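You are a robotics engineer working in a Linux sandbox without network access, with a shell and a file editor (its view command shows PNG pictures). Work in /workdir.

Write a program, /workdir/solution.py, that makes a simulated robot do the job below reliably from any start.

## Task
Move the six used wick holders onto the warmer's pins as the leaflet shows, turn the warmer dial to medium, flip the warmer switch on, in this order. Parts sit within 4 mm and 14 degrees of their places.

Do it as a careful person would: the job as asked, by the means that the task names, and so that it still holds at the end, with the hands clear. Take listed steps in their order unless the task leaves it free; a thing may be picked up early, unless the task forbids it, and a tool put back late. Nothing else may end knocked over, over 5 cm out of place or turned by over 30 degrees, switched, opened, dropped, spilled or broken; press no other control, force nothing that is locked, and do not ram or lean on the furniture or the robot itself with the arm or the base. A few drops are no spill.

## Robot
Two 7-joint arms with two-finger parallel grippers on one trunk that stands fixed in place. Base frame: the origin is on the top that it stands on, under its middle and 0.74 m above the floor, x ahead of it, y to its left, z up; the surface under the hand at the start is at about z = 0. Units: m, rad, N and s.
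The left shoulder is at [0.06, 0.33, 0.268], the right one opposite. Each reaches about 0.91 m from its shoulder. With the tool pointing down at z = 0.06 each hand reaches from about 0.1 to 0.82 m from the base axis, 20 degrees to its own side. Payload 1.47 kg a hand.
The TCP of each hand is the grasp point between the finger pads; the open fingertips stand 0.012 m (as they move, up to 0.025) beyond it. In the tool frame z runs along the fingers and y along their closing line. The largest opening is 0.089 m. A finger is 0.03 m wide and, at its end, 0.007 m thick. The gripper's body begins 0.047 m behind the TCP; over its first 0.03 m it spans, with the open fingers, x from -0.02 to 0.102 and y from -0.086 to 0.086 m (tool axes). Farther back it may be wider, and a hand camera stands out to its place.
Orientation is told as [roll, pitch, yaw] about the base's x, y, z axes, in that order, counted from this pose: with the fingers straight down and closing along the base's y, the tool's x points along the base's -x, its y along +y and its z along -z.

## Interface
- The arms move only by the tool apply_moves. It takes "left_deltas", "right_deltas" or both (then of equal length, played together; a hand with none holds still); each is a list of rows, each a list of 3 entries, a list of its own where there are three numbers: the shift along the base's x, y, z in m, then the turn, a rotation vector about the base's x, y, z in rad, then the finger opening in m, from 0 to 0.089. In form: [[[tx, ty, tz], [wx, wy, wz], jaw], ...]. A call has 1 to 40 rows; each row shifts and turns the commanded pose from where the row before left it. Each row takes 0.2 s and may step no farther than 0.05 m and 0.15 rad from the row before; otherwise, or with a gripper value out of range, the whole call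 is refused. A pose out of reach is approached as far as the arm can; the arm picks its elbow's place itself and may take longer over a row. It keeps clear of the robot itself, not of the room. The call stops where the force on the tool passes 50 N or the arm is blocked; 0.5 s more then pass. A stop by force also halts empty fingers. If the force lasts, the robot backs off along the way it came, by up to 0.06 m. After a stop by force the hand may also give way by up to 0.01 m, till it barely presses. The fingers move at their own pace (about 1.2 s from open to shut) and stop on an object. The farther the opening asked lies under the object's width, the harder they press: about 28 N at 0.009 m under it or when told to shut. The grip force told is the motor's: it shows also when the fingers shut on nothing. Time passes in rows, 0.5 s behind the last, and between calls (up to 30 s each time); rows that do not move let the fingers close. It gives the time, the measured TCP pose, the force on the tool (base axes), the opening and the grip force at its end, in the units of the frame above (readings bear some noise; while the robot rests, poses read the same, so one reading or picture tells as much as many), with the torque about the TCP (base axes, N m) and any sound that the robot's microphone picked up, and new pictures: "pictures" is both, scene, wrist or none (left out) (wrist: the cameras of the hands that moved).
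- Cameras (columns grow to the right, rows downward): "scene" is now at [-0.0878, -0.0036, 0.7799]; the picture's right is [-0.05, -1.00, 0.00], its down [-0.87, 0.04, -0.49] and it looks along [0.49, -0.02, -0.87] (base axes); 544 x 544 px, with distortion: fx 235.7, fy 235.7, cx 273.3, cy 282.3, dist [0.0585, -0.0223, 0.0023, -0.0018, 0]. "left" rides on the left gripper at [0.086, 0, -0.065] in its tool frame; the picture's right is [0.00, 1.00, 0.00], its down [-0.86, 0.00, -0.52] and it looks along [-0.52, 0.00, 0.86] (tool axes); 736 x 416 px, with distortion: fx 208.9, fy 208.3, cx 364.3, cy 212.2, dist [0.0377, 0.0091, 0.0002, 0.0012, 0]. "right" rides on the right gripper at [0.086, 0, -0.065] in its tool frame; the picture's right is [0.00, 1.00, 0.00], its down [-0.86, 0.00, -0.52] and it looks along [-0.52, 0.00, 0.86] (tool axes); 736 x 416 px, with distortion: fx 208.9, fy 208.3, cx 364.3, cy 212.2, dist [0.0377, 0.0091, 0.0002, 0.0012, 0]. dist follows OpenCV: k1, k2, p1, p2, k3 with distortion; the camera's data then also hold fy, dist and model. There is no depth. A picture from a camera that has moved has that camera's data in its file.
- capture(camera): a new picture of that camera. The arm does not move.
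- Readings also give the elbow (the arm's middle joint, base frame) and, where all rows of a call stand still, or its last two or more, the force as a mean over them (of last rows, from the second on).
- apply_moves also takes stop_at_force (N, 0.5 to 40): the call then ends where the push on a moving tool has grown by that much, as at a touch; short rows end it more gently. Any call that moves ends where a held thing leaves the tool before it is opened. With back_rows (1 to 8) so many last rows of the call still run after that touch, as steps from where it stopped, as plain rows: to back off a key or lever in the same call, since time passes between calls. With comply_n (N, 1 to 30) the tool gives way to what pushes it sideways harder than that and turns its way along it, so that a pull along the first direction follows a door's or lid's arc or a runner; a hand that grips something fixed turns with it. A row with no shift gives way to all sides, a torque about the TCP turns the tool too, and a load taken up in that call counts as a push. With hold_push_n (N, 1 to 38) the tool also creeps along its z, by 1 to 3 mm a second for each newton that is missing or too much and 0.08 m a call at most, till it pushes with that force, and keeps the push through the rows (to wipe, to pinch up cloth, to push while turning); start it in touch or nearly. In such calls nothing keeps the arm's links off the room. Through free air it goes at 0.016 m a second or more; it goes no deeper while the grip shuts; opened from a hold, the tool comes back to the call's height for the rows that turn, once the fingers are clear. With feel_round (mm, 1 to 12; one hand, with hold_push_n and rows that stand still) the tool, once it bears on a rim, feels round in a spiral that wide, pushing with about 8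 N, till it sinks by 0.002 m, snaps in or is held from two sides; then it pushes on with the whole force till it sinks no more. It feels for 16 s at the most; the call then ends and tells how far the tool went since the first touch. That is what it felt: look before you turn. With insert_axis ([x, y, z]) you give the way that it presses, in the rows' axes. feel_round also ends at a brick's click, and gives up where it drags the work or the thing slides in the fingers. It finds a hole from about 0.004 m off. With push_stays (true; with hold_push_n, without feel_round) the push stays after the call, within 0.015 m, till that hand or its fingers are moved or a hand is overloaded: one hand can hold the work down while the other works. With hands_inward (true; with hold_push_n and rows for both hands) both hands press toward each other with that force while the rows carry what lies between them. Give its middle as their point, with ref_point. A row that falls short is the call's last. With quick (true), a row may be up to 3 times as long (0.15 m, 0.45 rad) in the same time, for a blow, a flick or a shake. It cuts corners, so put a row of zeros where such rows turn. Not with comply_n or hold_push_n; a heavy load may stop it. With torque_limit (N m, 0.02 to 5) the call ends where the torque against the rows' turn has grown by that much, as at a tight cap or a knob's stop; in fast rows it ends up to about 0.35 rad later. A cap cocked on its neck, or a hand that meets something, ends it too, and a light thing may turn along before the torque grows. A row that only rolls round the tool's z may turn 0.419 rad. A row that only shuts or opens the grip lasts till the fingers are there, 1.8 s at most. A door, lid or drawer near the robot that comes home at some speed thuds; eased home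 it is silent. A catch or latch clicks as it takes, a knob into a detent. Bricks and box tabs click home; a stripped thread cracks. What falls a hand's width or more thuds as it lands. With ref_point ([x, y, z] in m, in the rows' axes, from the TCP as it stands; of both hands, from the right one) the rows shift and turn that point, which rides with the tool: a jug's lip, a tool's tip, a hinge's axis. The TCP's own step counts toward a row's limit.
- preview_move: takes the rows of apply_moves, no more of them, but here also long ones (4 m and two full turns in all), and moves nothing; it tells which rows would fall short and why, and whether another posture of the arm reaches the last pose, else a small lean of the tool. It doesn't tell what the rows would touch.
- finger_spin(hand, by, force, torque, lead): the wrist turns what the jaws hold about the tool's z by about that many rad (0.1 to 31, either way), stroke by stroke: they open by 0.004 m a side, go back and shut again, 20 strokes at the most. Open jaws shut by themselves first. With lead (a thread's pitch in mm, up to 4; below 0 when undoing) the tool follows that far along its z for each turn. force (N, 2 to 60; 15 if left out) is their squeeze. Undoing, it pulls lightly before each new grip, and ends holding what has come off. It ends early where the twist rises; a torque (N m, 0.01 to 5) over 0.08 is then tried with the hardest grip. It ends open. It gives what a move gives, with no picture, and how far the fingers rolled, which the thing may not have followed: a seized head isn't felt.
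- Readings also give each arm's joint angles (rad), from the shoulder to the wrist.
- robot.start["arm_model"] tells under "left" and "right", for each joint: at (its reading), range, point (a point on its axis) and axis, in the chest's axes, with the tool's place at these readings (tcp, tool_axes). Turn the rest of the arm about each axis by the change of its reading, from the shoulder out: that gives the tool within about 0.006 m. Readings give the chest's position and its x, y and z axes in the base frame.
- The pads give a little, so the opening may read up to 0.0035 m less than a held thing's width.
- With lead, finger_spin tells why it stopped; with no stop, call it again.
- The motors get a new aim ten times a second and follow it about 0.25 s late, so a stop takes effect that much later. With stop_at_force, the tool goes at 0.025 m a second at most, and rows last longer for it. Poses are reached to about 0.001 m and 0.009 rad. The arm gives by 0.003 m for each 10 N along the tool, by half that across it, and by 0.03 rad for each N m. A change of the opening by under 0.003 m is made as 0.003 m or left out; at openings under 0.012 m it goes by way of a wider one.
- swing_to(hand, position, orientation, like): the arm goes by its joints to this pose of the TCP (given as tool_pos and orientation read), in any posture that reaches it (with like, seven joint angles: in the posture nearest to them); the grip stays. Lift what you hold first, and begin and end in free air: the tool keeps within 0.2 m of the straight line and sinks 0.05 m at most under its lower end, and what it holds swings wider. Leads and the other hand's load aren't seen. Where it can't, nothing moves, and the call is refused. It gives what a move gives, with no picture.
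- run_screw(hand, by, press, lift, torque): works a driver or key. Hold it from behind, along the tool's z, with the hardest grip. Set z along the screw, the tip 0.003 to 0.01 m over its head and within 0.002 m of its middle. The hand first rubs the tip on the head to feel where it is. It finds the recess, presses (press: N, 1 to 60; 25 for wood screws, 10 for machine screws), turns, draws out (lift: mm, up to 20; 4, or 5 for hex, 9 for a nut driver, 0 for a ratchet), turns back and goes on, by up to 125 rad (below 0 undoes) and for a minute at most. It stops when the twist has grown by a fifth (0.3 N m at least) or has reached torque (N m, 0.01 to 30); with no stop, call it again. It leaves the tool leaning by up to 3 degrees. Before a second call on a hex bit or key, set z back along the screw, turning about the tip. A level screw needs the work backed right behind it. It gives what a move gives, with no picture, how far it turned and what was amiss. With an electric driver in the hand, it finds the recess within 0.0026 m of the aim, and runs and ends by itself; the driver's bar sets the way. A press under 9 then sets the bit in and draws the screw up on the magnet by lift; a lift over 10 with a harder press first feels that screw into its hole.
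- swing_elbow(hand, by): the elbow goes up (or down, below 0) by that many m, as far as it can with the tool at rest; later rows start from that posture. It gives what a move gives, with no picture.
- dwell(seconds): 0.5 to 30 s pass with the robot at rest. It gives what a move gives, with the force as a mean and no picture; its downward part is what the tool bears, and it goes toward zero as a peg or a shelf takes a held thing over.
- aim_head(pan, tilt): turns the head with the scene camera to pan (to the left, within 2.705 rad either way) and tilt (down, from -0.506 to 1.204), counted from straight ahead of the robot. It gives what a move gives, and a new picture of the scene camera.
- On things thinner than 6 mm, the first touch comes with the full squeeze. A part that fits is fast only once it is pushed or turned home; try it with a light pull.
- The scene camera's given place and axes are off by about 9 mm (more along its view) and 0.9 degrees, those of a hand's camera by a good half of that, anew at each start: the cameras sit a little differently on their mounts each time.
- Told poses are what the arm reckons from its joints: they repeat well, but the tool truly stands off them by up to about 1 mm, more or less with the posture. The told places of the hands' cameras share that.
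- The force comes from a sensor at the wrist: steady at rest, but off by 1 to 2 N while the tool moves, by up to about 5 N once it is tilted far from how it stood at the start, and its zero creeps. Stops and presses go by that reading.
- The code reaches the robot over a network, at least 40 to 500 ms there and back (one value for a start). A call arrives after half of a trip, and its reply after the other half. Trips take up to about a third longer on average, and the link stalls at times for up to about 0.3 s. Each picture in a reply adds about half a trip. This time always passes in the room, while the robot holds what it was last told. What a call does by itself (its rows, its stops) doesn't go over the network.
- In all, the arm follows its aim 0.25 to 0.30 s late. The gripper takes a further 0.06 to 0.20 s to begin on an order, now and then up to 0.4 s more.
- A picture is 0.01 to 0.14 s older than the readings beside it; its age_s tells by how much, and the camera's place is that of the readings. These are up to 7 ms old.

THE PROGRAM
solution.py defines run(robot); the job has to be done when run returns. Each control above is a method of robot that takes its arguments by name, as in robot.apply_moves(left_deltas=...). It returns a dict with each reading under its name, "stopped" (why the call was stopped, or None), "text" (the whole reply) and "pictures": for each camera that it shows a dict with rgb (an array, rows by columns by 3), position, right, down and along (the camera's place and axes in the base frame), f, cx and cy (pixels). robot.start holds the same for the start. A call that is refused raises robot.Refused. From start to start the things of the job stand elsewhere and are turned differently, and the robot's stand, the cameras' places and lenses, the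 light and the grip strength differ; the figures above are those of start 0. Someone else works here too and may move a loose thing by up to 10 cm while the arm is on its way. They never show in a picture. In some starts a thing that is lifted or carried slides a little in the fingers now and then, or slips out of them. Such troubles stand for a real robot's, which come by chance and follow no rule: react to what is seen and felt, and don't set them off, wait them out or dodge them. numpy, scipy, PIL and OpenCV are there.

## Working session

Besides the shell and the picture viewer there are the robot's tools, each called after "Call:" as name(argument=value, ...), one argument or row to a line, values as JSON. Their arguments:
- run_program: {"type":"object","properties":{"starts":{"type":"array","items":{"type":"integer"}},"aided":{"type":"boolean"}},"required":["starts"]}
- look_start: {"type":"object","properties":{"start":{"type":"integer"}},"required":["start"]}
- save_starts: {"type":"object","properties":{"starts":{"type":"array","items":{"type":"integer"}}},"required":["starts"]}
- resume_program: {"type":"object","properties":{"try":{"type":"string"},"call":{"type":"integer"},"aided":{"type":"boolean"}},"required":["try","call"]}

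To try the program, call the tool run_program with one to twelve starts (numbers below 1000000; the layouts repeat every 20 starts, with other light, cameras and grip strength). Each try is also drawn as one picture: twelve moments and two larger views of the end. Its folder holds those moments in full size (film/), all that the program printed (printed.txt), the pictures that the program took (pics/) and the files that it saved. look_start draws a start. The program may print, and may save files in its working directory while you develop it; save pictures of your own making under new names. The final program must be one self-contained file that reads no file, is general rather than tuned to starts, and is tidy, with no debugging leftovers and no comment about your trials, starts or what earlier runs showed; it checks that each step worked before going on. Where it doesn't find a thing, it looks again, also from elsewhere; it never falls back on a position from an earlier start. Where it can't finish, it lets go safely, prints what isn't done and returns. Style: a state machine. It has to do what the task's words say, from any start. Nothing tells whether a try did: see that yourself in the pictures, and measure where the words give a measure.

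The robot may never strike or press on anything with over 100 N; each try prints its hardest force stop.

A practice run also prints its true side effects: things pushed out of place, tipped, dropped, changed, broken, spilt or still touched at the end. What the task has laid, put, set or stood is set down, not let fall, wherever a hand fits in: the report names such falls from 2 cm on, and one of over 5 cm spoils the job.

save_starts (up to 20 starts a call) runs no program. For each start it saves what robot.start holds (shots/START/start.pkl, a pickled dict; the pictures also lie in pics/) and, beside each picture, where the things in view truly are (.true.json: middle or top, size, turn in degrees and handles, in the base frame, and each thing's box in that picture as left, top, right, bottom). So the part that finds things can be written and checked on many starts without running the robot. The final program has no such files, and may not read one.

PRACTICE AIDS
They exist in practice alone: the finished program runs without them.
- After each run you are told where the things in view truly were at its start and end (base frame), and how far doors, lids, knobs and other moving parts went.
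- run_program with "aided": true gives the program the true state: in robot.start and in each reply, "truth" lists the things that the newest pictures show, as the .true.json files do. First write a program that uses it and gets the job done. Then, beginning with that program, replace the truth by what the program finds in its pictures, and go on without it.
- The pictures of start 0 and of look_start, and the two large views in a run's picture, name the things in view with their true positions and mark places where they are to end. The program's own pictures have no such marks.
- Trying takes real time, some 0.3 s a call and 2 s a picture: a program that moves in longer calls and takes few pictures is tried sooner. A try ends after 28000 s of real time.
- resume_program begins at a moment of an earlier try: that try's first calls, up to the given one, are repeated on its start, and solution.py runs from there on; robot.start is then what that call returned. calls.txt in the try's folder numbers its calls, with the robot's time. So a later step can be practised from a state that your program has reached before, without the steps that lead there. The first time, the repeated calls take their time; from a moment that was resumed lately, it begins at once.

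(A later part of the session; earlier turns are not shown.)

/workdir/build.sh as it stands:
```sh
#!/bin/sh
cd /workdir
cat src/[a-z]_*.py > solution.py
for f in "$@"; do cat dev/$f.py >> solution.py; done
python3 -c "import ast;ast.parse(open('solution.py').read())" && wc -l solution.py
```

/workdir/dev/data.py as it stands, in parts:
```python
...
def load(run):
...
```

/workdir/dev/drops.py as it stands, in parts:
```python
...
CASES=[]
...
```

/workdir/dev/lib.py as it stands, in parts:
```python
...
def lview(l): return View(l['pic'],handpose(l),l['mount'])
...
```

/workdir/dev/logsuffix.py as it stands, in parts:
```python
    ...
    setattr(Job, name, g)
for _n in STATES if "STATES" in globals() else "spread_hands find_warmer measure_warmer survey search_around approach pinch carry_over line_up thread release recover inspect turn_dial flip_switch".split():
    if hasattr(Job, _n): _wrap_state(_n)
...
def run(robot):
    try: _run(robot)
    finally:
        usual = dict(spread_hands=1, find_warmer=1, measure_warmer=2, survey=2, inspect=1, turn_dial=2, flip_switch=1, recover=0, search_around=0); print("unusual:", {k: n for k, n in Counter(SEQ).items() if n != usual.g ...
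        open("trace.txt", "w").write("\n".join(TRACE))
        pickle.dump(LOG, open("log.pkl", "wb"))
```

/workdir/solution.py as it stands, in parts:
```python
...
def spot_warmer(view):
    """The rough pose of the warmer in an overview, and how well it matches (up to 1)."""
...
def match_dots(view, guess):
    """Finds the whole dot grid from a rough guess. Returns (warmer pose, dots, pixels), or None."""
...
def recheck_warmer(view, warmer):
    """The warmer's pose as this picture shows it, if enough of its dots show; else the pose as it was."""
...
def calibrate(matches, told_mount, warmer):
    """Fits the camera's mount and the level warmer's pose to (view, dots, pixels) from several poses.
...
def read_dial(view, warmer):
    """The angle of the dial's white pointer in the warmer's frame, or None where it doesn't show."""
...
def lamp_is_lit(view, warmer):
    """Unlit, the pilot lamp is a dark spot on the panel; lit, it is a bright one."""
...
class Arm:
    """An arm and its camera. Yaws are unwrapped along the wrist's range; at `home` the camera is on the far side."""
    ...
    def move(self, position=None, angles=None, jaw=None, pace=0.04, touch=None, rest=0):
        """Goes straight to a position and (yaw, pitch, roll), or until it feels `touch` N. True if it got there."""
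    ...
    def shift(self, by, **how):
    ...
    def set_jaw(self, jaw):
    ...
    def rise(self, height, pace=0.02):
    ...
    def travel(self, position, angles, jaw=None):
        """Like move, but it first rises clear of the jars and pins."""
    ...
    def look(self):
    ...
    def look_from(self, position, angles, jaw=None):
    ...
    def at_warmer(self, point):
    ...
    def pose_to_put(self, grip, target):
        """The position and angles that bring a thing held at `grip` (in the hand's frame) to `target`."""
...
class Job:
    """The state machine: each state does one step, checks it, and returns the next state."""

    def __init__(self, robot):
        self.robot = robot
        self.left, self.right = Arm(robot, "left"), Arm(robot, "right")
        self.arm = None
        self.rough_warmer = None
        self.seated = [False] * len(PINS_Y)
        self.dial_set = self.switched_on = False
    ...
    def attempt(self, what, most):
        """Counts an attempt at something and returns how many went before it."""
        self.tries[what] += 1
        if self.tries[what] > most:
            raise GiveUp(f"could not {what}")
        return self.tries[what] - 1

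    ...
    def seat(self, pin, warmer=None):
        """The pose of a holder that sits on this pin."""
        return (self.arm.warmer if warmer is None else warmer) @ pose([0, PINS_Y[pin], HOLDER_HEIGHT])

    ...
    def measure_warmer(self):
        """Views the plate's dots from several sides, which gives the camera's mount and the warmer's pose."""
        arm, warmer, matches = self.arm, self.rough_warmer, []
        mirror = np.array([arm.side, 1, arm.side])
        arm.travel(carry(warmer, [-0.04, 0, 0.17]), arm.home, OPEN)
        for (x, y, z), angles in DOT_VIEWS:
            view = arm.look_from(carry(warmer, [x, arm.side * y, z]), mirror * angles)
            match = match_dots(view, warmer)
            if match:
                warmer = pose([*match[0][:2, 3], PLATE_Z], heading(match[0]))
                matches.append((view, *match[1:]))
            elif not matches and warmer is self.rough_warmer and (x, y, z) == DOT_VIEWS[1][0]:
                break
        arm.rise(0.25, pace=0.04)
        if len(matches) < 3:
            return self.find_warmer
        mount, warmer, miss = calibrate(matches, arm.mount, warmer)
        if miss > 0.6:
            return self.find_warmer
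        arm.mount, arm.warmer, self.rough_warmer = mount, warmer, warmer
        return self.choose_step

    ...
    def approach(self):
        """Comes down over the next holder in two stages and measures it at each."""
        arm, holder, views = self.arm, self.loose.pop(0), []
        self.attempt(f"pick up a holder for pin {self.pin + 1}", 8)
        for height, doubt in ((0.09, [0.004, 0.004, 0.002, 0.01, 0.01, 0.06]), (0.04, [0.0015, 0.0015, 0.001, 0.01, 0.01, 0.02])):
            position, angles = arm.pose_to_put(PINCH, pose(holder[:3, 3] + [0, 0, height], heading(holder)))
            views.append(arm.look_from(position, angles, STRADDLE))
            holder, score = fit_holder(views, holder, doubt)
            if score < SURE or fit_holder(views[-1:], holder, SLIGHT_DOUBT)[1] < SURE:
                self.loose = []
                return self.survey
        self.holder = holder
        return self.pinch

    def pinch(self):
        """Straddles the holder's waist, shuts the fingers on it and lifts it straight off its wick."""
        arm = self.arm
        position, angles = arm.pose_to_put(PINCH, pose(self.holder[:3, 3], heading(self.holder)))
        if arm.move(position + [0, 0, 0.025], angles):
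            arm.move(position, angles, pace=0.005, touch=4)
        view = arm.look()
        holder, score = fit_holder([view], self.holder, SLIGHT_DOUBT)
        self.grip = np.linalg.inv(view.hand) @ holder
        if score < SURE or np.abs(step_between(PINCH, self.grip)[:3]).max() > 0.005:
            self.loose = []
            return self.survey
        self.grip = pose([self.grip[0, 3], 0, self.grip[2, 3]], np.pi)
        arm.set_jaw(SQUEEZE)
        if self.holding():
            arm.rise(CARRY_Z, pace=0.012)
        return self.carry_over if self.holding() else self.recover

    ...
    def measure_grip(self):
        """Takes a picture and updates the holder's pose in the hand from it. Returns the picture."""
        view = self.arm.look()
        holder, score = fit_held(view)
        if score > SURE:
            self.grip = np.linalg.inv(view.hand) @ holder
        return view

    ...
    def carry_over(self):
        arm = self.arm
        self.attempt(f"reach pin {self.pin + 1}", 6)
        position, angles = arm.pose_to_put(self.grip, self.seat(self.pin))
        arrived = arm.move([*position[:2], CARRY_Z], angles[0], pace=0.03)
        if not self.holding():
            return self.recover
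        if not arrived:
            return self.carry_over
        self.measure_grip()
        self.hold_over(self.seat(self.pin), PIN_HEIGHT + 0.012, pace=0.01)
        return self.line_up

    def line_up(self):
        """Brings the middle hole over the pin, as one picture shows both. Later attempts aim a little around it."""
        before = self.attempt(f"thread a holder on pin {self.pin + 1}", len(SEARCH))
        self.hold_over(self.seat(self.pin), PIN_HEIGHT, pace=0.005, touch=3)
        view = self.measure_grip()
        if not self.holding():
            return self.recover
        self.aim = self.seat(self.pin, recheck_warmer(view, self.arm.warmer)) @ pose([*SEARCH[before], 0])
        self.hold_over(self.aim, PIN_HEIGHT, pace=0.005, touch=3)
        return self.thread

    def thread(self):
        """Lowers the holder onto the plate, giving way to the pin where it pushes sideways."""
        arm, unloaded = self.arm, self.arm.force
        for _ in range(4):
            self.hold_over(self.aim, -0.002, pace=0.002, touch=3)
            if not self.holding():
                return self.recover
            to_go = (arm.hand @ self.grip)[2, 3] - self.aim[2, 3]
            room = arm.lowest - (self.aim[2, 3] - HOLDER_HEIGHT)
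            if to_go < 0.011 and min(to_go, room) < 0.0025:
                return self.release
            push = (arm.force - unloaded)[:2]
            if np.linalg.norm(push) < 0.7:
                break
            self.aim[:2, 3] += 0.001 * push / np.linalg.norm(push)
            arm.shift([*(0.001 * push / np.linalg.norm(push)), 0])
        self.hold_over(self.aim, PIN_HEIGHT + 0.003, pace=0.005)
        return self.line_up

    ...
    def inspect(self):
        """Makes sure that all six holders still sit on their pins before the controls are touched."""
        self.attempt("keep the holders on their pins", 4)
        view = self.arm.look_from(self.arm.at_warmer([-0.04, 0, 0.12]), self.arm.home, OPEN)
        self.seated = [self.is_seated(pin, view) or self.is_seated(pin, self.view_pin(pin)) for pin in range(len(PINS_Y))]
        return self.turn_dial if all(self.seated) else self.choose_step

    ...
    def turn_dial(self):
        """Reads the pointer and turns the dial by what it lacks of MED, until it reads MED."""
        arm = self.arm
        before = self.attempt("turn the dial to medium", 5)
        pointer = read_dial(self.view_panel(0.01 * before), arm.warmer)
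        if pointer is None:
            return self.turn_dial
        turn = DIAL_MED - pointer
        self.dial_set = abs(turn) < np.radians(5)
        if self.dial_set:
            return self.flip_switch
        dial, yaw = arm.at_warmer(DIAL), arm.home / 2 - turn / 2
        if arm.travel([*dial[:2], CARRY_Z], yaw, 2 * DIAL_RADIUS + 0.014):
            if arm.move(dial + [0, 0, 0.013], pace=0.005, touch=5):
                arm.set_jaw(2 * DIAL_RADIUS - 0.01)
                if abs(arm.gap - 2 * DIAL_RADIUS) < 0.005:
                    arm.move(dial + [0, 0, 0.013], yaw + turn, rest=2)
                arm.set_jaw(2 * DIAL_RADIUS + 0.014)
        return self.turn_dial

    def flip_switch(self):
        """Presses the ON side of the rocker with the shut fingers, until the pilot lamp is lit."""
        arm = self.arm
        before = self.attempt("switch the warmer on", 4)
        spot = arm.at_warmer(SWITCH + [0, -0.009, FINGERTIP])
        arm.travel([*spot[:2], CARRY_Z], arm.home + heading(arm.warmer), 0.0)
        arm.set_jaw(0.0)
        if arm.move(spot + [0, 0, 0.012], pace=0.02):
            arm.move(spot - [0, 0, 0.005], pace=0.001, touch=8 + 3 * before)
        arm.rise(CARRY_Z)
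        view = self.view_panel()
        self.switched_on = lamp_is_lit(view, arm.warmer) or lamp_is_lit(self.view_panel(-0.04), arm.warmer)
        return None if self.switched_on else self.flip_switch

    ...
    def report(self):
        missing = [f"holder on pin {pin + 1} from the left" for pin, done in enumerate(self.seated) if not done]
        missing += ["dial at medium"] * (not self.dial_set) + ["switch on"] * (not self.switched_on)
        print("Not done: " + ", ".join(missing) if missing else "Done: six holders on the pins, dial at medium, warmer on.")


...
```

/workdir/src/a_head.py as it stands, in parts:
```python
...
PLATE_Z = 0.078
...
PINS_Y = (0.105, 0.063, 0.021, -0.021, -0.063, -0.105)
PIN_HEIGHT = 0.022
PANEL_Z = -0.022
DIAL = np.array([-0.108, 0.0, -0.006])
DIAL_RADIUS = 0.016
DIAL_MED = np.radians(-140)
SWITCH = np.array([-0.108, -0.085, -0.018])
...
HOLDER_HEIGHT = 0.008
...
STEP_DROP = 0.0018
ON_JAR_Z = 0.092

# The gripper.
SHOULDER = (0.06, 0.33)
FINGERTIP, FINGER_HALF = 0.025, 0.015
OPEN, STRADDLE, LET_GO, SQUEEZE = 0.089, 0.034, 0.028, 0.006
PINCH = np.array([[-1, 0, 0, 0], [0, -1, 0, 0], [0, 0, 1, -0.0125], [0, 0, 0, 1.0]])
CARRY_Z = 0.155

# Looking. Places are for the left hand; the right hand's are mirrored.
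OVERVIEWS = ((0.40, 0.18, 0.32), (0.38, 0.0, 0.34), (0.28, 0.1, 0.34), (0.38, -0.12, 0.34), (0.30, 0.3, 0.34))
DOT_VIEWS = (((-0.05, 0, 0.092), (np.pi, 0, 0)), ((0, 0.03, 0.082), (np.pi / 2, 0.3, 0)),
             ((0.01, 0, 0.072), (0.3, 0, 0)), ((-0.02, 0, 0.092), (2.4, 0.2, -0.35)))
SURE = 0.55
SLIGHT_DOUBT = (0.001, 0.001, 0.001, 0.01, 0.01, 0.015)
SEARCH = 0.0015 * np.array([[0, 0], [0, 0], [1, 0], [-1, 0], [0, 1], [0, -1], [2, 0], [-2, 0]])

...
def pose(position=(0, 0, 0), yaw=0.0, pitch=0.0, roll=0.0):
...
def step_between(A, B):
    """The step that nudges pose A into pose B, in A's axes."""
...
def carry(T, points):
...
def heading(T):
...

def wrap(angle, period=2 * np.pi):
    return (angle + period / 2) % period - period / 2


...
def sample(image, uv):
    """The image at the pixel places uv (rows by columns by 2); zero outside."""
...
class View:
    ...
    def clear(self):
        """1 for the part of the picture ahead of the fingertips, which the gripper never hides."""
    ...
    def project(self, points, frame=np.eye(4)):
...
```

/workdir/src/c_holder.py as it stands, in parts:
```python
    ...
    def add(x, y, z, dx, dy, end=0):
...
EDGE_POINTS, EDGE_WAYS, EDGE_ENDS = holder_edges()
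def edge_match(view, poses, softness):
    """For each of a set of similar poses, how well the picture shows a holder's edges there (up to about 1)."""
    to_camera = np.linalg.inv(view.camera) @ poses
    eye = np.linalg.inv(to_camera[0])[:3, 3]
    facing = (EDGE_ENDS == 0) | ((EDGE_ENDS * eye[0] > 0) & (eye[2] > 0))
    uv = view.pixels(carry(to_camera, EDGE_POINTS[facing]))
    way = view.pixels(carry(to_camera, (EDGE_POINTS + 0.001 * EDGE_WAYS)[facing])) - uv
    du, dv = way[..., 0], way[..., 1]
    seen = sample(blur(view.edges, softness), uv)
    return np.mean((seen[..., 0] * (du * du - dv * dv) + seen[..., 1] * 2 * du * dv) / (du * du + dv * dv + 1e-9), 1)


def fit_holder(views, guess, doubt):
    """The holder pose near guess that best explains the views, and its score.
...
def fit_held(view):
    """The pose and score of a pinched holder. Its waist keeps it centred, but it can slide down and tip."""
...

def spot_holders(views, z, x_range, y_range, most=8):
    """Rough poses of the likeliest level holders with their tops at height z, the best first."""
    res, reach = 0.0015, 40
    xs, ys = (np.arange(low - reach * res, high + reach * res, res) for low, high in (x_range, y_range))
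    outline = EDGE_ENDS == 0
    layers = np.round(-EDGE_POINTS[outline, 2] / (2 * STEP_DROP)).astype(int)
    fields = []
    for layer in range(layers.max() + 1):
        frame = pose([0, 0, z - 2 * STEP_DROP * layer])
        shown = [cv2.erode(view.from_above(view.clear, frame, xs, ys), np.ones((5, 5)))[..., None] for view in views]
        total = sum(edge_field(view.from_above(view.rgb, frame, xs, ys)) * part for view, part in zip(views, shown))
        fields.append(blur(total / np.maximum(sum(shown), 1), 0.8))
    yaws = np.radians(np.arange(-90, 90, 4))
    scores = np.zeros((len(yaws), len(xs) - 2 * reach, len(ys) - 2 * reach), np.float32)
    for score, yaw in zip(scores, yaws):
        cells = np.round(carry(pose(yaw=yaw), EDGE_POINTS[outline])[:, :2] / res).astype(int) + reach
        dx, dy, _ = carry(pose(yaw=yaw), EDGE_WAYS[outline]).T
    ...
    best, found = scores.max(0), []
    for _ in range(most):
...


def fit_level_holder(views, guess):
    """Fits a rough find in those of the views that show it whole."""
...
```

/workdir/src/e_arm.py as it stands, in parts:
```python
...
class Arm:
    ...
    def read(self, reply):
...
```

View /tmp/a.png

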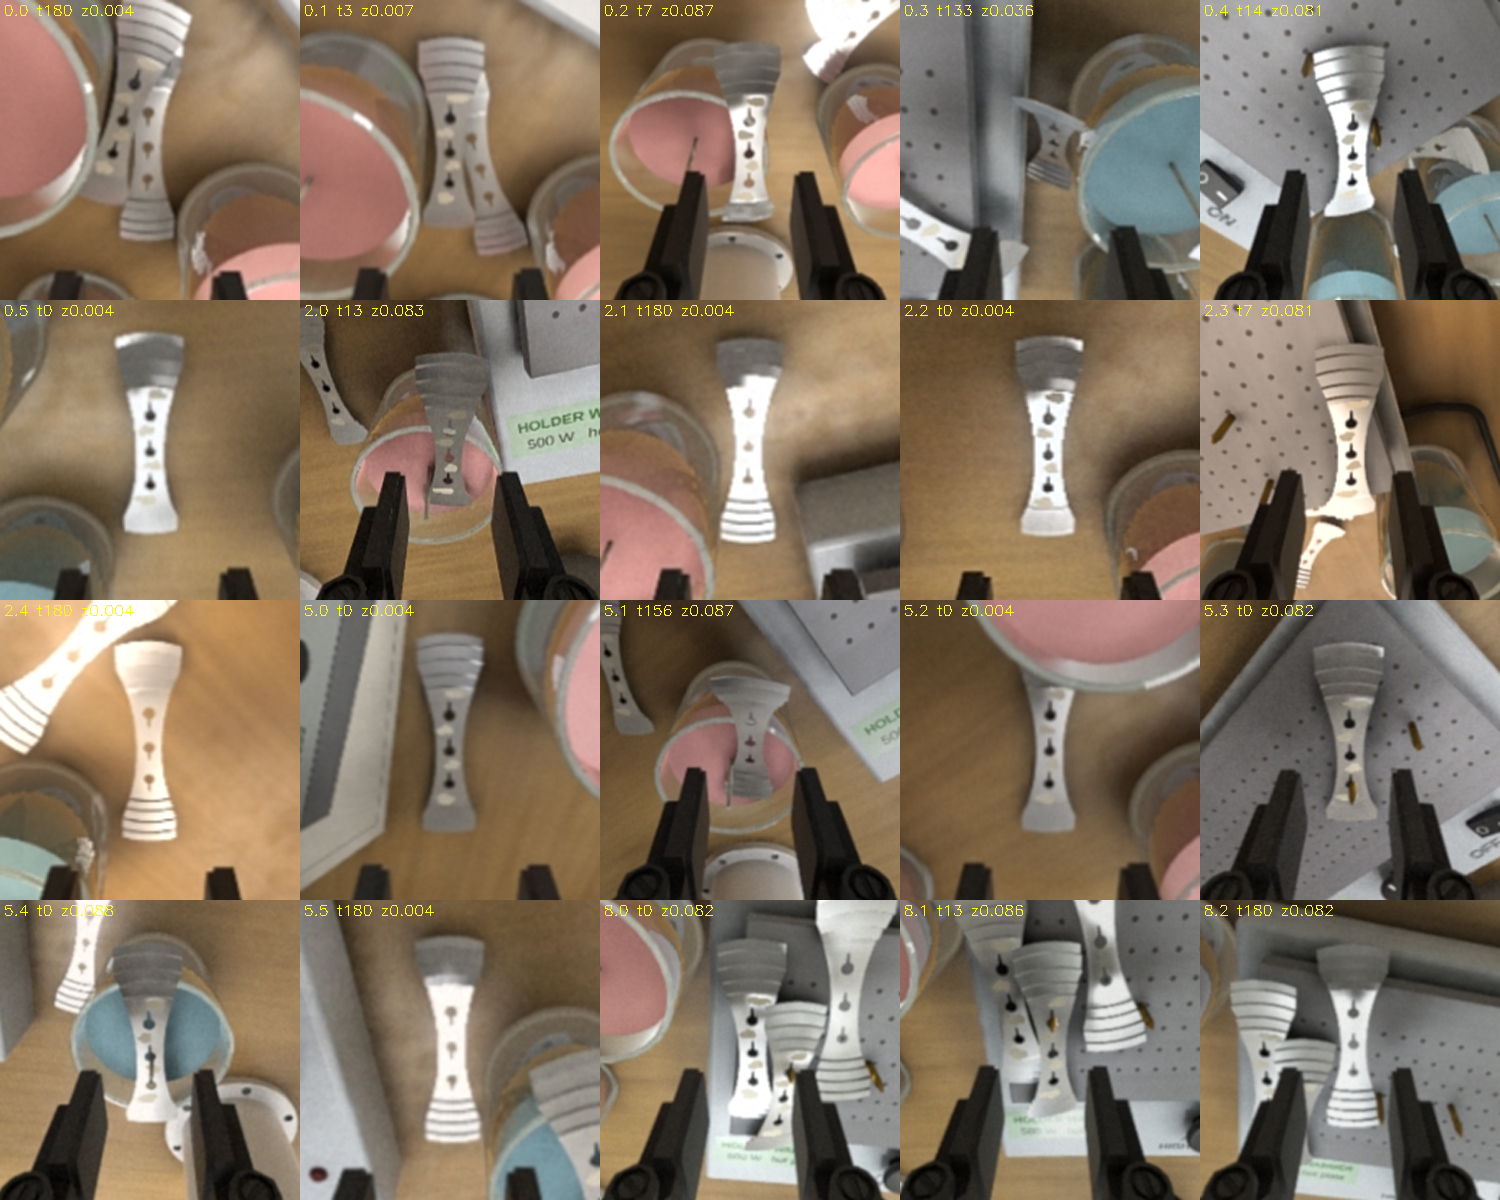

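```bash
cd /workdir && sed -i 's/facing = (EDGE_ENDS == 0) | ((EDGE_ENDS \* eye\[0\] > 0) & (eye\[2\] > 0))/facing = (EDGE_ENDS == 0) | (EDGE_ENDS * eye[0] * eye[2] > 0)/' src/c_holder.py && cat > /tmp/t.py <<'E'
exec(open('/workdir/dev/drops.py').read())
def tilt(T): return np.degrees(np.arccos(T[2,2]))
for c in CASES:
    t0=time.time(); x,y=c['drop']; views=c['views'][:2]
    G=[g for z in (0.088,0.064,0.008) for g in spot_holders(views,z,(x-0.13,x+0.1),(y-0.15,y+0.15),4)]
    F=[fit_holder(views,g,[0.003,0.003,0.004,0.1,0.1,0.05]) for g in G]
    tc=np.array(c['t']['centre'])
    out=[]
    for i,(T,s) in enumerate(F):
        d=min(np.linalg.norm(carry(T,[0,0,-0.004])-h['centre']) for h in c['all'])
        mine=np.linalg.norm(carry(T,[0,0,-0.004])-tc)
        out.append((s,i,d,mine,tilt(T)))
    good=[o for o in out if o[3]<0.02]; false=[o for o in out if o[2]>0.02]
    g=max(good) if good else None
    print(c['s'],c['k'],'tilt',c['t']['tilt'],'z',tc[2],'| good',None if g is None else '%.2f #%d err %.1f tilt %.0f'%(g[0],g[1],g[3]*1000,g[4]),'| false %.2f'%max(false)[0],'%.1fs'%(time.time()-t0))
E
python3 /tmp/t.py
```

```text
0 0 tilt 180 z 0.004 | good 0.62 #9 err 2.9 tilt 7 | false 0.42 3.7s
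0 1 tilt 3 z 0.007 | good None | false 0.35 3.3s
0 2 tilt 7 z 0.087 | good 0.89 #0 err 1.2 tilt 5 | false 0.45 3.2s
0 3 tilt 133 z 0.036 | good None | false 0.43 3.5s
0 4 tilt 14 z 0.081 | good 1.02 #0 err 1.0 tilt 10 | false 0.37 3.5s
0 5 tilt 0 z 0.004 | good 0.92 #8 err 1.1 tilt 0 | false 0.40 3.4s
2 0 tilt 13 z 0.083 | good 0.81 #0 err 1.1 tilt 13 | false 0.35 3.3s
2 1 tilt 180 z 0.004 | good 0.90 #8 err 1.4 tilt 2 | false 0.40 3.4s
2 2 tilt 0 z 0.004 | good 0.91 #8 err 1.3 tilt 0 | false 0.51 3.3s
2 3 tilt 7 z 0.081 | good 0.92 #0 err 0.8 tilt 5 | false 0.32 3.3s
2 4 tilt 180 z 0.004 | good 0.79 #9 err 2.6 tilt 11 | false 0.34 3.3s
5 0 tilt 0 z 0.004 | good 1.00 #8 err 2.4 tilt 0 | false 0.50 3.2s
5 1 tilt 156 z 0.087 | good 0.56 #0 err 7.7 tilt 21 | false 0.41 3.3s
5 2 tilt 0 z 0.004 | good 0.90 #8 err 1.9 tilt 1 | false 0.46 3.3s
5 3 tilt 0 z 0.082 | good 0.91 #0 err 0.8 tilt 1 | false 0.26 3.3s
5 4 tilt 0 z 0.088 | good 0.93 #0 err 1.0 tilt 1 | false 0.46 3.3s
5 5 tilt 180 z 0.004 | good 0.73 #8 err 2.8 tilt 2 | false 0.34 3.3s
8 0 tilt 0 z 0.082 | good 0.81 #1 err 1.6 tilt 1 | false 0.39 3.3s
8 1 tilt 13 z 0.086 | good 0.85 #1 err 1.5 tilt 11 | false 0.41 3.5s
8 2 tilt 180 z 0.082 | good 0.93 #0 err 4.8 tilt 5 | false 0.27 3.5s
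```

```bash
cd /workdir && cat > /tmp/t.py <<'E'
exec(open('/workdir/dev/drops.py').read())
def tilt(T): return np.degrees(np.arccos(T[2,2]))
for c in CASES:
    t0=time.time(); x,y=c['drop']; views=c['views'][:2]
    G=[g for z in (0.088,0.008) for g in spot_holders(views,z,(x-0.13,x+0.1),(y-0.15,y+0.15),3)]
    tc=np.array(c['t']['centre'])
    G=[g for g in G if np.linalg.norm(g[:3,3]-tc)<0.02]
    if not G: continue
    T,s=max((fit_holder(views,g,[0.003,0.003,0.004,0.1,0.1,0.05]) for g in G),key=lambda f:f[1])
    D=[0.003,0.003,0.003,0.08,0.08,0.04]
    out='far %.2f/%.2f'%(s,fit_holder(views,T@pose([0,0,-0.002],roll=np.pi),D)[1])
    for name,vs in (('mid',c['views'][2:3]),('both',c['views'][2:4]),('near',c['views'][3:4])):
        U,su=fit_holder(vs,T,D); V,sv=fit_holder(vs,U@pose([0,0,-0.002],roll=np.pi),D)
        out+=' | %s %.2f/%.2f err %.1f tilt %.0f'%(name,su,sv,np.linalg.norm(carry(U,[0,0,-0.004])-tc)*1000,tilt(U))
    print(c['s'],c['k'],'tilt %3d'%c['t']['tilt'],'z',tc[2],out)
E
python3 /tmp/t.py
```

```text
0 0 tilt 180 z 0.004 far 0.62/0.74 | mid 0.63/0.73 err 3.0 tilt 10 | both 0.63/0.76 err 2.3 tilt 10 | near 0.66/0.79 err 3.9 tilt 2
0 1 tilt   3 z 0.007 far 0.54/0.63 | mid 0.63/0.72 err 20.3 tilt 10 | both 0.63/0.74 err 20.4 tilt 10 | near 0.64/0.77 err 20.4 tilt 4
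0 2 tilt   7 z 0.087 far 0.89/0.68 | mid 0.91/0.75 err 0.8 tilt 5 | both 0.90/0.73 err 0.9 tilt 6 | near 0.91/0.77 err 1.3 tilt 6
0 4 tilt  14 z 0.081 far 1.02/0.79 | mid 1.07/0.80 err 0.7 tilt 11 | both 1.05/0.74 err 0.8 tilt 12 | near 1.04/0.71 err 1.2 tilt 13
0 5 tilt   0 z 0.004 far 0.92/0.82 | mid 0.97/0.80 err 1.8 tilt 2 | both 0.97/0.78 err 2.2 tilt 2 | near 0.99/0.77 err 2.4 tilt 2
2 0 tilt  13 z 0.083 far 0.81/0.60 | mid 0.78/0.50 err 1.0 tilt 13 | both 0.73/0.49 err 1.1 tilt 13 | near 0.70/0.55 err 1.2 tilt 13
2 1 tilt 180 z 0.004 far 0.90/0.91 | mid 0.83/0.89 err 4.2 tilt 2 | both 0.80/0.92 err 3.3 tilt 3 | near 0.80/0.98 err 3.5 tilt 5
2 2 tilt   0 z 0.004 far 0.91/0.80 | mid 0.95/0.78 err 2.1 tilt 2 | both 0.95/0.78 err 2.1 tilt 1 | near 0.98/0.81 err 2.3 tilt 2
2 3 tilt   7 z 0.081 far 0.92/0.80 | mid 1.00/0.71 err 1.2 tilt 7 | both 1.01/0.73 err 1.1 tilt 6 | near 1.03/0.77 err 1.7 tilt 5
2 4 tilt 180 z 0.004 far 0.79/0.92 | mid 0.73/0.95 err 5.5 tilt 12 | both 0.74/0.99 err 2.7 tilt 3 | near 0.77/1.02 err 3.0 tilt 3
5 0 tilt   0 z 0.004 far 1.00/0.88 | mid 0.96/0.81 err 3.0 tilt 0 | both 0.96/0.80 err 2.5 tilt 1 | near 1.00/0.83 err 1.7 tilt 0
5 1 tilt 156 z 0.087 far 0.56/0.78 | mid 0.50/0.63 err 9.3 tilt 25 | both 0.50/0.64 err 7.7 tilt 25 | near 0.55/0.66 err 9.2 tilt 25
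5 2 tilt   0 z 0.004 far 0.90/0.82 | mid 0.86/0.73 err 2.1 tilt 2 | both 0.83/0.69 err 1.8 tilt 1 | near 0.85/0.71 err 1.7 tilt 1
5 3 tilt   0 z 0.082 far 0.91/0.71 | mid 0.94/0.72 err 1.7 tilt 2 | both 0.96/0.71 err 1.0 tilt 1 | near 0.99/0.70 err 0.7 tilt 1
5 4 tilt   0 z 0.088 far 0.93/0.76 | mid 0.94/0.65 err 1.2 tilt 1 | both 0.91/0.62 err 1.0 tilt 1 | near 0.88/0.61 err 1.8 tilt 1
5 5 tilt 180 z 0.004 far 0.73/0.86 | mid 0.78/0.82 err 3.0 tilt 10 | both 0.79/0.88 err 6.5 tilt 4 | near 0.81/0.97 err 4.9 tilt 5
8 0 tilt   0 z 0.082 far 0.81/0.60 | mid 0.81/0.68 err 1.8 tilt 1 | both 0.82/0.65 err 1.6 tilt 1 | near 0.85/0.66 err 1.6 tilt 2
8 1 tilt  13 z 0.086 far 0.85/0.67 | mid 0.89/0.71 err 1.4 tilt 14 | both 0.87/0.66 err 0.8 tilt 14 | near 0.85/0.64 err 0.8 tilt 14
8 2 tilt 180 z 0.082 far 0.93/0.93 | mid 0.84/0.94 err 4.2 tilt 4 | both 0.82/0.98 err 5.0 tilt 3 | near 0.81/1.03 err 5.2 tilt 2
```

```bash
cd /workdir && cp -r src src_v014 && python3 - <<'E'
p='src/a_head.py'; s=open(p).read()
s=s.replace('''ON_JAR_Z = 0.092
''','''ON_JAR_Z = 0.092
STRAY_LEVELS = (0.088, PLATE_Z + PANEL_Z + HOLDER_HEIGHT, HOLDER_HEIGHT)
''')
s=s.replace('OPEN, STRADDLE, LET_GO, SQUEEZE = 0.089, 0.034, 0.028, 0.006','OPEN, STRADDLE, SQUEEZE = 0.089, 0.028, 0.006')
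s=s.replace('CARRY_Z = 0.155\n','CARRY_Z, LOOK_Z = 0.155, 0.195\n')
s=s.replace('''SURE = 0.55
SLIGHT_DOUBT = (0.001, 0.001, 0.001, 0.01, 0.01, 0.015)
SEARCH = 0.0015''','''SEARCH_PLACES = tuple((x, y) for y in (0.25, 0.0, 0.45) for x in (0.24, 0.44))

# Fitting a holder: the score that counts as seen, and how far off a guess may be as [shift, rotation vector].
SURE = 0.55
WIDE_DOUBT = (0.003, 0.003, 0.004, 0.1, 0.1, 0.05)
SLIGHT_DOUBT = (0.001, 0.001, 0.001, 0.015, 0.015, 0.015)

# Where one attempt after the other aims, around the pin.
AIM_OFFSETS = 0.0015''')
open(p,'w').write(s)

p='src/c_holder.py'; s=open(p).read()
s=s.replace('''def spot_holders(views, z, x_range, y_range, most=8):''','''def is_upright(views, holder):
    overturned = holder @ pose([0, 0, -STEP_DROP], roll=np.pi)
    return fit_holder(views, holder, SLIGHT_DOUBT)[1] > fit_holder(views, overturned, WIDE_DOUBT)[1]


def spot_holders(views, z, x_range, y_range, most):''')
a=s.index('def fit_level_holder')
s=s[:a]+'''def find_holders(views, levels, x_range, y_range, most):
    """The poses of the holders whose tops lie at about one of these heights, the surest first."""
    fits = []
    for guess in (guess for z in levels for guess in spot_holders(views, z, x_range, y_range, most)):
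        whole = [view for view in views if sample(view.clear, view.project(EDGE_POINTS, guess)[None]).mean() > 0.9]
        fits.append(fit_holder(whole or views, guess, WIDE_DOUBT))
    found = []
    for holder, score in sorted(fits, key=lambda fit: -fit[1]):
        if score > SURE and all(apart(holder, other) > 0.015 for other in found):
            found.append(holder)
    return found
'''
open(p,'w').write(s)

p='src/a_head.py'; s=open(p).read()
s=s.replace('''def wrap(angle''','''def levelled(T):
    return pose(T[:3, 3], heading(T))


def apart(A, B):
    """The distance between two poses as seen from above."""
    return np.linalg.norm(A[:2, 3] - B[:2, 3])


def wrap(angle''')
open(p,'w').write(s)
E
cat > src/f_job.py <<'E'


# ---------------------------------------------------------------- the job

class GiveUp(Exception):
    pass


class Job:
    """The state machine: each state does one step, checks it, and returns the next state."""

    def __init__(self, robot):
        self.robot = robot
        self.left, self.right = Arm(robot, "left"), Arm(robot, "right")
        self.arm = None                # the arm at work
        self.rough_warmer = None
        self.pin = None                # the pin being served, counted from the left
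        self.loose = []                # holders found and not yet picked up
        self.holder = None             # where the holder in work was last seen lying
        self.lost_at = None            # where a holder last got away
        self.grip = None               # the held holder's pose in the hand
        self.aim = None                # where the held holder is to sit
        self.seated = [False] * len(PINS_Y)
        self.given_up = set()
        self.dial_set = self.switched_on = False
        self.tries = Counter()

    def run(self):
        state = self.spread_hands
        while state:
            try:
                state = state()
            except (GiveUp, self.robot.Refused) as trouble:
                print("Giving up:", trouble)
                state = None if state in (self.give_up, self.withdraw) else self.give_up
        self.report()

    def attempt(self, what, most):
        """Counts an attempt at something and returns how many went before it."""
        self.tries[what] += 1
        if self.tries[what] > most:
            raise GiveUp(f"could not {what}")
        return self.tries[what] - 1

    def park(self, arm):
        outward = 0 if self.rough_warmer is None else max(0, arm.side * self.rough_warmer[1, 3])
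        arm.rise(0.24, pace=0.04)
        arm.travel([0.30, arm.side * (0.42 + outward), 0.32], arm.home, OPEN)

    def take_over(self, arm):
        if self.arm is not arm:
            self.park(self.right if arm is self.left else self.left)
            self.arm, self.loose, self.lost_at = arm, [], None

    def seat(self, pin, warmer=None):
        """The pose of a holder that sits on this pin."""
        return (self.arm.warmer if warmer is None else warmer) @ pose([0, PINS_Y[pin], HOLDER_HEIGHT])

    # ---- choosing the next step

    def spread_hands(self):
        for arm in (self.left, self.right):
            arm.travel([0.40, arm.side * 0.25, 0.32], arm.home, OPEN)
        return self.choose_step

    def choose_step(self):
        for arm in (self.right, self.left):
            if arm.warmer is None:
                self.take_over(arm)
                return self.find_warmer if self.rough_warmer is None else self.measure_warmer
        self.pin = next((pin for pin, done in enumerate(self.seated) if not done and pin not in self.given_up), None)
        if self.pin is None:
            return self.inspect if all(self.seated) else self.withdraw
        self.take_over(self.left if PINS_Y[self.pin] > 0 else self.right)
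        return self.approach if self.loose else self.survey

    # ---- the warmer

    def find_warmer(self):
        arm = self.arm
        x, y, z = OVERVIEWS[self.attempt(f"find the warmer with the {arm.name} hand", len(OVERVIEWS))]
        warmer, score = spot_warmer(arm.look_from([x, arm.side * y, z], arm.home, OPEN))
        if score < 0.4:
            return self.find_warmer
        self.rough_warmer = warmer
        return self.measure_warmer

    def measure_warmer(self):
        """Views the plate's dots from several sides, which gives the camera's mount and the warmer's pose."""
        arm, warmer, matches = self.arm, self.rough_warmer, []
        mirror = np.array([arm.side, 1, arm.side])
        arm.travel(carry(warmer, [-0.04, 0, 0.17]), arm.home, OPEN)
        for (x, y, z), angles in DOT_VIEWS:
            view = arm.look_from(carry(warmer, [x, arm.side * y, z]), mirror * angles)
            match = match_dots(view, warmer)
            if match:
                warmer = pose([*match[0][:2, 3], PLATE_Z], heading(match[0]))
                matches.append((view, *match[1:]))
        arm.rise(0.25, pace=0.04)
        if len(matches) < 3:
            return self.find_warmer
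        mount, warmer, miss = calibrate(matches, arm.mount, warmer)
        if miss > 0.6:
            return self.find_warmer
        arm.mount, arm.warmer, self.rough_warmer = mount, warmer, warmer
        return self.choose_step

    # ---- finding a holder

    def survey(self):
        """Looks for holders on the jars at this arm's side; the one nearest to the warmer is taken first."""
        arm, middle = self.arm, self.arm.warmer[1, 3]
        views = [arm.look_from([x, middle + arm.side * 0.30, 0.27], arm.home, OPEN) for x in (0.40, 0.25)]
        found = find_holders(views, [ON_JAR_Z], (0.05, 0.6), sorted(middle + arm.side * np.array([0.14, 0.6])), 5)
        self.loose = sorted(found, key=lambda holder: abs(holder[1, 3] - middle))
        return self.approach if self.loose else self.search

    def search(self):
        """Looks for a stray holder on the jars, the warmer and the table, first of all where one got away."""
        arm = self.arm
        places = [pose([x, arm.warmer[1, 3] + arm.side * y, 0]) for x, y in SEARCH_PLACES]
        taken = [self.seat(pin) for pin, done in enumerate(self.seated) if done]
        for place in places if self.lost_at is None else [self.lost_at] + places:
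            x, y = place[:2, 3]
            views = [arm.look_from([x - 0.03, y + aside, 0.23], arm.home, OPEN) for aside in (-0.03, 0.03)]
            found = find_holders(views, STRAY_LEVELS, (x - 0.13, x + 0.1), (y - 0.15, y + 0.15), 3 + len(taken))
            for holder in sorted(found, key=lambda holder: apart(holder, place)):
                if all(apart(holder, seat) > 0.006 for seat in taken):
                    self.loose = [holder]
                    return self.approach
        raise GiveUp(f"could not find a holder for pin {self.pin + 1}")

    # ---- picking it up

    def approach(self):
        """Comes down over the next holder in two stages and measures it at each."""
        arm = self.arm
        self.attempt(f"pick up a holder for pin {self.pin + 1}", 6)
        holder = self.loose.pop(0)
        position, angles = arm.pose_to_put(PINCH, levelled(holder))
        above = arm.look_from([*position[:2], LOOK_Z], angles, STRADDLE)
        holder, score = fit_holder([above], holder, WIDE_DOUBT)
        if score < SURE:
            return self.look_again
        position, angles = arm.pose_to_put(PINCH, levelled(holder))
        arm.move(position + [0, 0, 0.04], angles, pace=0.005, touch=4)
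        close = arm.look()
        self.holder, _ = fit_holder([above, close], holder, 2 * np.array(SLIGHT_DOUBT))
        if fit_holder([close], self.holder, SLIGHT_DOUBT)[1] < SURE:
            return self.look_again
        if not is_upright([close], self.holder):
            print("A holder lies upside down at", self.holder[:3, 3].round(2))
            return self.look_again
        return self.pinch

    def look_again(self):
        self.loose = []
        return self.survey

    def pinch(self):
        """Straddles the holder's waist, shuts the fingers on it and lifts it straight off its wick."""
        arm = self.arm
        if not arm.move(*arm.pose_to_put(PINCH, levelled(self.holder)), pace=0.003, touch=4):
            arm.shift([0, 0, 0.002])
        view = arm.look()
        holder, score = fit_holder([view], self.holder, SLIGHT_DOUBT)
        x, y, z = carry(np.linalg.inv(view.hand), holder[:3, 3])
        if score < SURE or np.hypot(x, y) > 0.005 or z < 0.004 - FINGERTIP:
            return self.look_again
        self.grip = pose([x, 0, z], np.pi)
        arm.set_jaw(SQUEEZE)
        if self.holding():
            arm.rise(CARRY_Z, pace=0.012)
        return self.carry_over if self.holding() else self.recover

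    def holding(self):
        return self.arm.jaw == SQUEEZE and 0.011 < self.arm.gap < 0.024

    def recover(self):
        """A holder has slipped out or does not sit on its pin: gets clear and looks for it."""
        self.lost_at = self.arm.hand
        self.arm.set_jaw(STRADDLE)
        return self.search

    # ---- putting it on its pin

    def measure_grip(self):
        """Takes a picture and updates the holder's pose in the hand from it. Returns the picture."""
        view = self.arm.look()
        holder, score = fit_held(view)
        if score > SURE:
            self.grip = np.linalg.inv(view.hand) @ holder
        return view

    def hold_over(self, target, height, **how):
        return self.arm.move(*self.arm.pose_to_put(self.grip, pose([0, 0, height]) @ target), **how)

    def carry_over(self):
        arm = self.arm
        self.attempt(f"reach pin {self.pin + 1}", 6)
        position, angles = arm.pose_to_put(self.grip, self.seat(self.pin))
        arrived = arm.move([*position[:2], CARRY_Z], angles[0], pace=0.03)
        if not self.holding():
            return self.recover
        if not arrived:
            return self.carry_over
        self.measure_grip()
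        self.hold_over(self.seat(self.pin), PIN_HEIGHT + 0.012, pace=0.01)
        return self.line_up if self.holding() else self.recover

    def line_up(self):
        """Brings the middle hole over the pin, as one picture shows both. Later attempts aim a little around it."""
        before = self.attempt(f"thread a holder on pin {self.pin + 1}", len(AIM_OFFSETS))
        self.hold_over(self.seat(self.pin), PIN_HEIGHT, pace=0.005, touch=3)
        view = self.measure_grip()
        if not self.holding():
            return self.recover
        self.aim = self.seat(self.pin, recheck_warmer(view, self.arm.warmer)) @ pose([*AIM_OFFSETS[before], 0])
        self.hold_over(self.aim, PIN_HEIGHT, pace=0.005, touch=3)
        return self.thread

    def thread(self):
        """Lowers the holder onto the plate, giving way to the pin where it pushes sideways."""
        arm, unloaded = self.arm, self.arm.force
        for _ in range(4):
            self.hold_over(self.aim, -0.002, pace=0.002, touch=3)
            if not self.holding():
                return self.recover
            to_go = (arm.hand @ self.grip)[2, 3] - self.aim[2, 3]
            room = arm.lowest - (self.aim[2, 3] - HOLDER_HEIGHT)
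            if to_go < 0.011 and min(to_go, room) < 0.0025:
                return self.release
            push = (arm.force - unloaded)[:2]
            if np.linalg.norm(push) < 0.7:
                break
            give = 0.001 * push / np.linalg.norm(push)
            self.aim[:2, 3] += give
            arm.shift([*give, 0])
        self.hold_over(self.aim, PIN_HEIGHT + 0.003, pace=0.005)
        return self.line_up

    def release(self):
        arm = self.arm
        arm.set_jaw(STRADDLE)
        arm.rise(CARRY_Z, pace=0.012)
        self.seated[self.pin] = self.is_seated(self.pin, arm.look()) or self.is_seated(self.pin, self.view_pin(self.pin))
        return self.choose_step if self.seated[self.pin] else self.recover

    def view_pin(self, pin):
        return self.arm.look_from(self.seat(pin)[:3, 3] + [-0.04, 0, 0.085], self.arm.home, OPEN)

    def is_seated(self, pin, view):
        seat = self.seat(pin, recheck_warmer(view, self.arm.warmer))
        holder, score = fit_holder([view], seat, [0.0015, 0.0015, 0.001, 0.02, 0.02, 0.08])
        off = step_between(seat, holder)
        return score > SURE and np.linalg.norm(off[:3]) < 0.0035 and np.linalg.norm(off[3:]) < np.radians(11)

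    def inspect(self):
        """Makes sure that all six holders still sit on their pins before the controls are touched."""
        self.attempt("keep the holders on their pins", 4)
        self.take_over(self.right)
        view = self.arm.look_from(self.arm.at_warmer([-0.04, 0, 0.12]), self.arm.home, OPEN)
        self.seated = [self.is_seated(pin, view) or self.is_seated(pin, self.view_pin(pin)) for pin in range(len(PINS_Y))]
        return self.turn_dial if all(self.seated) else self.choose_step

    # ---- the controls

    def view_panel(self, aside=0.0):
        return self.arm.look_from(self.arm.at_warmer(DIAL + [0, -0.04 + aside, 0.08]), self.arm.home, OPEN)

    def turn_dial(self):
        """Reads the pointer and turns the dial by what it lacks of MED, until it reads MED."""
        arm = self.arm
        before = self.attempt("turn the dial to medium", 5)
        pointer = read_dial(self.view_panel(0.01 * before), arm.warmer)
        if pointer is None:
            return self.turn_dial
        turn = DIAL_MED - pointer
        self.dial_set = abs(turn) < np.radians(4)
        if self.dial_set:
            return self.flip_switch
        around, yaw = arm.at_warmer(DIAL + [0, 0, 0.013]), arm.home / 2 - turn / 2
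        if arm.travel([*around[:2], CARRY_Z], yaw, 2 * DIAL_RADIUS + 0.014) and arm.move(around, pace=0.005, touch=5):
            arm.set_jaw(2 * DIAL_RADIUS - 0.01)
            if abs(arm.gap - 2 * DIAL_RADIUS) < 0.005:
                arm.move(around, yaw + turn, rest=2)
            arm.set_jaw(2 * DIAL_RADIUS + 0.014)
        return self.turn_dial

    def flip_switch(self):
        """Presses the ON side of the rocker with the shut fingers, until the pilot lamp is lit."""
        arm = self.arm
        before = self.attempt("switch the warmer on", 4)
        spot = arm.at_warmer(SWITCH + [0, -0.009, FINGERTIP])
        arm.travel([*spot[:2], CARRY_Z], arm.home + heading(arm.warmer), 0.0)
        arm.set_jaw(0.0)
        if arm.move(spot + [0, 0, 0.012], pace=0.02):
            arm.move(spot - [0, 0, 0.005], pace=0.001, touch=8 + 3 * before)
        self.switched_on = any(lamp_is_lit(self.view_panel(aside), arm.warmer) for aside in (0, -0.04))
        return self.withdraw if self.switched_on else self.flip_switch

    # ---- the end

    def give_up(self):
        """Sets a held holder down where it came from. The other pins are still served, but not the controls."""
        if self.pin is None:
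            return self.withdraw
        if self.holding():
            position, angles = self.arm.pose_to_put(self.grip, levelled(self.holder))
            self.arm.travel([*position[:2], CARRY_Z], angles)
            self.arm.move(position, angles, pace=0.003, touch=3)
            self.arm.set_jaw(STRADDLE)
        self.given_up.add(self.pin)
        self.loose = []
        return self.choose_step

    def withdraw(self):
        if self.arm:
            self.park(self.arm)

    def report(self):
        missing = [f"holder on pin {pin + 1} from the left" for pin, done in enumerate(self.seated) if not done]
        missing += ["dial at medium"] * (not self.dial_set) + ["switch on"] * (not self.switched_on)
        print("Not done: " + ", ".join(missing) if missing else "Done: six holders on the pins, dial at medium, warmer on.")


def run(robot):
    Job(robot).run()
E
sed -i 's/survey search_around approach/survey search look_again give_up approach/; s/search_around=0/search=0, look_again=0, give_up=0/' dev/logsuffix.py
./build.sh && python3 -m pyflakes solution.py; 
cat > /tmp/t.py <<'E'
exec(open('/workdir/dev/lib.py').read())
def tilt(T): return np.degrees(np.arccos(T[2,2]))
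_fit=fit_holder; S=[]
def fit_holder(v,g,d):
    r=_fit(v,g,d); S.append(r[1]); return r
for f in sorted(glob.glob('/workdir/runs/01[245]_*/log.pkl')):
    L=pickle.load(open(f,'rb')); sv=[l for l in L if l['tag']=='survey']; out=''
    for i in range(0,len(sv),2):
        for l in sv[i:i+2]: l['pic']['rgb']=cv2.imdecode(l['pic']['png'],1)
        side=1 if sv[i]['hand']=='left' else -1; m=sv[i]['warmer'][1,3]; S.clear()
        F=find_holders([lview(l) for l in sv[i:i+2]],[ON_JAR_Z],(0.05,0.6),sorted(m+side*np.array([0.14,0.6])),5)
        out+=' | n%d %s dz %.1f tilt %.0f'%(len(F),np.round(sorted(S)[::-1],2)[2:4],max(abs(T[2,3]-0.092) for T in F)*1000,max(map(tilt,F)))
    print(f.split('/')[-2],out)
E
python3 /tmp/t.py
```

```text
882 solution.py
012_start101  | n3 [0.82 0.46] dz 2.0 tilt 1 | n3 [0.83 0.47] dz 2.0 tilt 1
012_start102  | n3 [0.76 0.46] dz 1.6 tilt 2 | n3 [0.82 0.4 ] dz 1.2 tilt 1
012_start103  | n3 [0.8  0.44] dz 2.8 tilt 1 | n3 [0.82 0.43] dz 2.9 tilt 2
012_start104  | n3 [0.74 0.41] dz 2.2 tilt 2 | n3 [0.83 0.4 ] dz 1.3 tilt 2
012_start105  | n3 [0.78 0.41] dz 2.3 tilt 2 | n3 [0.78 0.44] dz 2.2 tilt 2
012_start106  | n3 [0.77 0.49] dz 1.5 tilt 2 | n3 [0.85 0.44] dz 3.3 tilt 1
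012_start107  | n3 [0.81 0.44] dz 1.2 tilt 1 | n3 [0.85 0.46] dz 3.3 tilt 1
012_start108  | n3 [0.83 0.41] dz 0.7 tilt 1 | n3 [0.87 0.48] dz 1.7 tilt 2
012_start109  | n3 [0.78 0.48] dz 2.4 tilt 1 | n3 [0.82 0.44] dz 0.6 tilt 1
012_start110  | n3 [0.8  0.54] dz 1.5 tilt 1 | n3 [0.86 0.44] dz 0.8 tilt 1
012_start111  | n3 [0.78 0.44] dz 2.0 tilt 2 | n3 [0.77 0.42] dz 2.5 tilt 1
012_start19  | n3 [0.87 0.52] dz 1.8 tilt 1 | n3 [0.86 0.38] dz 1.9 tilt 2
014_start200  | n3 [0.84 0.49] dz 1.8 tilt 2 | n3 [0.82 0.51] dz 2.0 tilt 1
014_start201  | n3 [0.79 0.49] dz 2.9 tilt 1 | n3 [0.8 0.5] dz 3.4 tilt 1
014_start202  | n3 [0.8  0.53] dz 1.6 tilt 1 | n3 [0.83 0.38] dz 2.4 tilt 1
014_start203  | n3 [0.73 0.44] dz 2.0 tilt 2 | n3 [0.77 0.41] dz 1.0 tilt 2
014_start204  | n3 [0.7  0.38] dz 1.2 tilt 2 | n3 [0.82 0.4 ] dz 1.4 tilt 1
014_start205  | n3 [0.81 0.46] dz 1.2 tilt 2 | n3 [0.83 0.45] dz 2.2 tilt 1
014_start206  | n3 [0.74 0.51] dz 2.3 tilt 2 | n3 [0.82 0.4 ] dz 3.4 tilt 1
014_start207  | n3 [0.78 0.49] dz 1.0 tilt 2 | n3 [0.79 0.44] dz 2.6 tilt 1
014_start208  | n3 [0.82 0.46] dz 2.8 tilt 1 | n3 [0.8  0.48] dz 2.2 tilt 1
014_start209  | n3 [0.79 0.46] dz 2.4 tilt 1 | n3 [0.82 0.47] dz 1.9 tilt 2
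014_start210  | n3 [0.78 0.5 ] dz 2.6 tilt 2 | n3 [0.84 0.52] dz 1.2 tilt 1
014_start211  | n3 [0.76 0.49] dz 1.4 tilt 3 | n3 [0.79 0.47] dz 1.9 tilt 2
015_start109  | n3 [0.8  0.48] dz 2.3 tilt 1 | n3 [0.83 0.44] dz 2.6 tilt 1
015_start19  | n3 [0.87 0.46] dz 0.8 tilt 1 | n3 [0.81 0.53] dz 3.0 tilt 2
python3.13: No module named pyflakes
```

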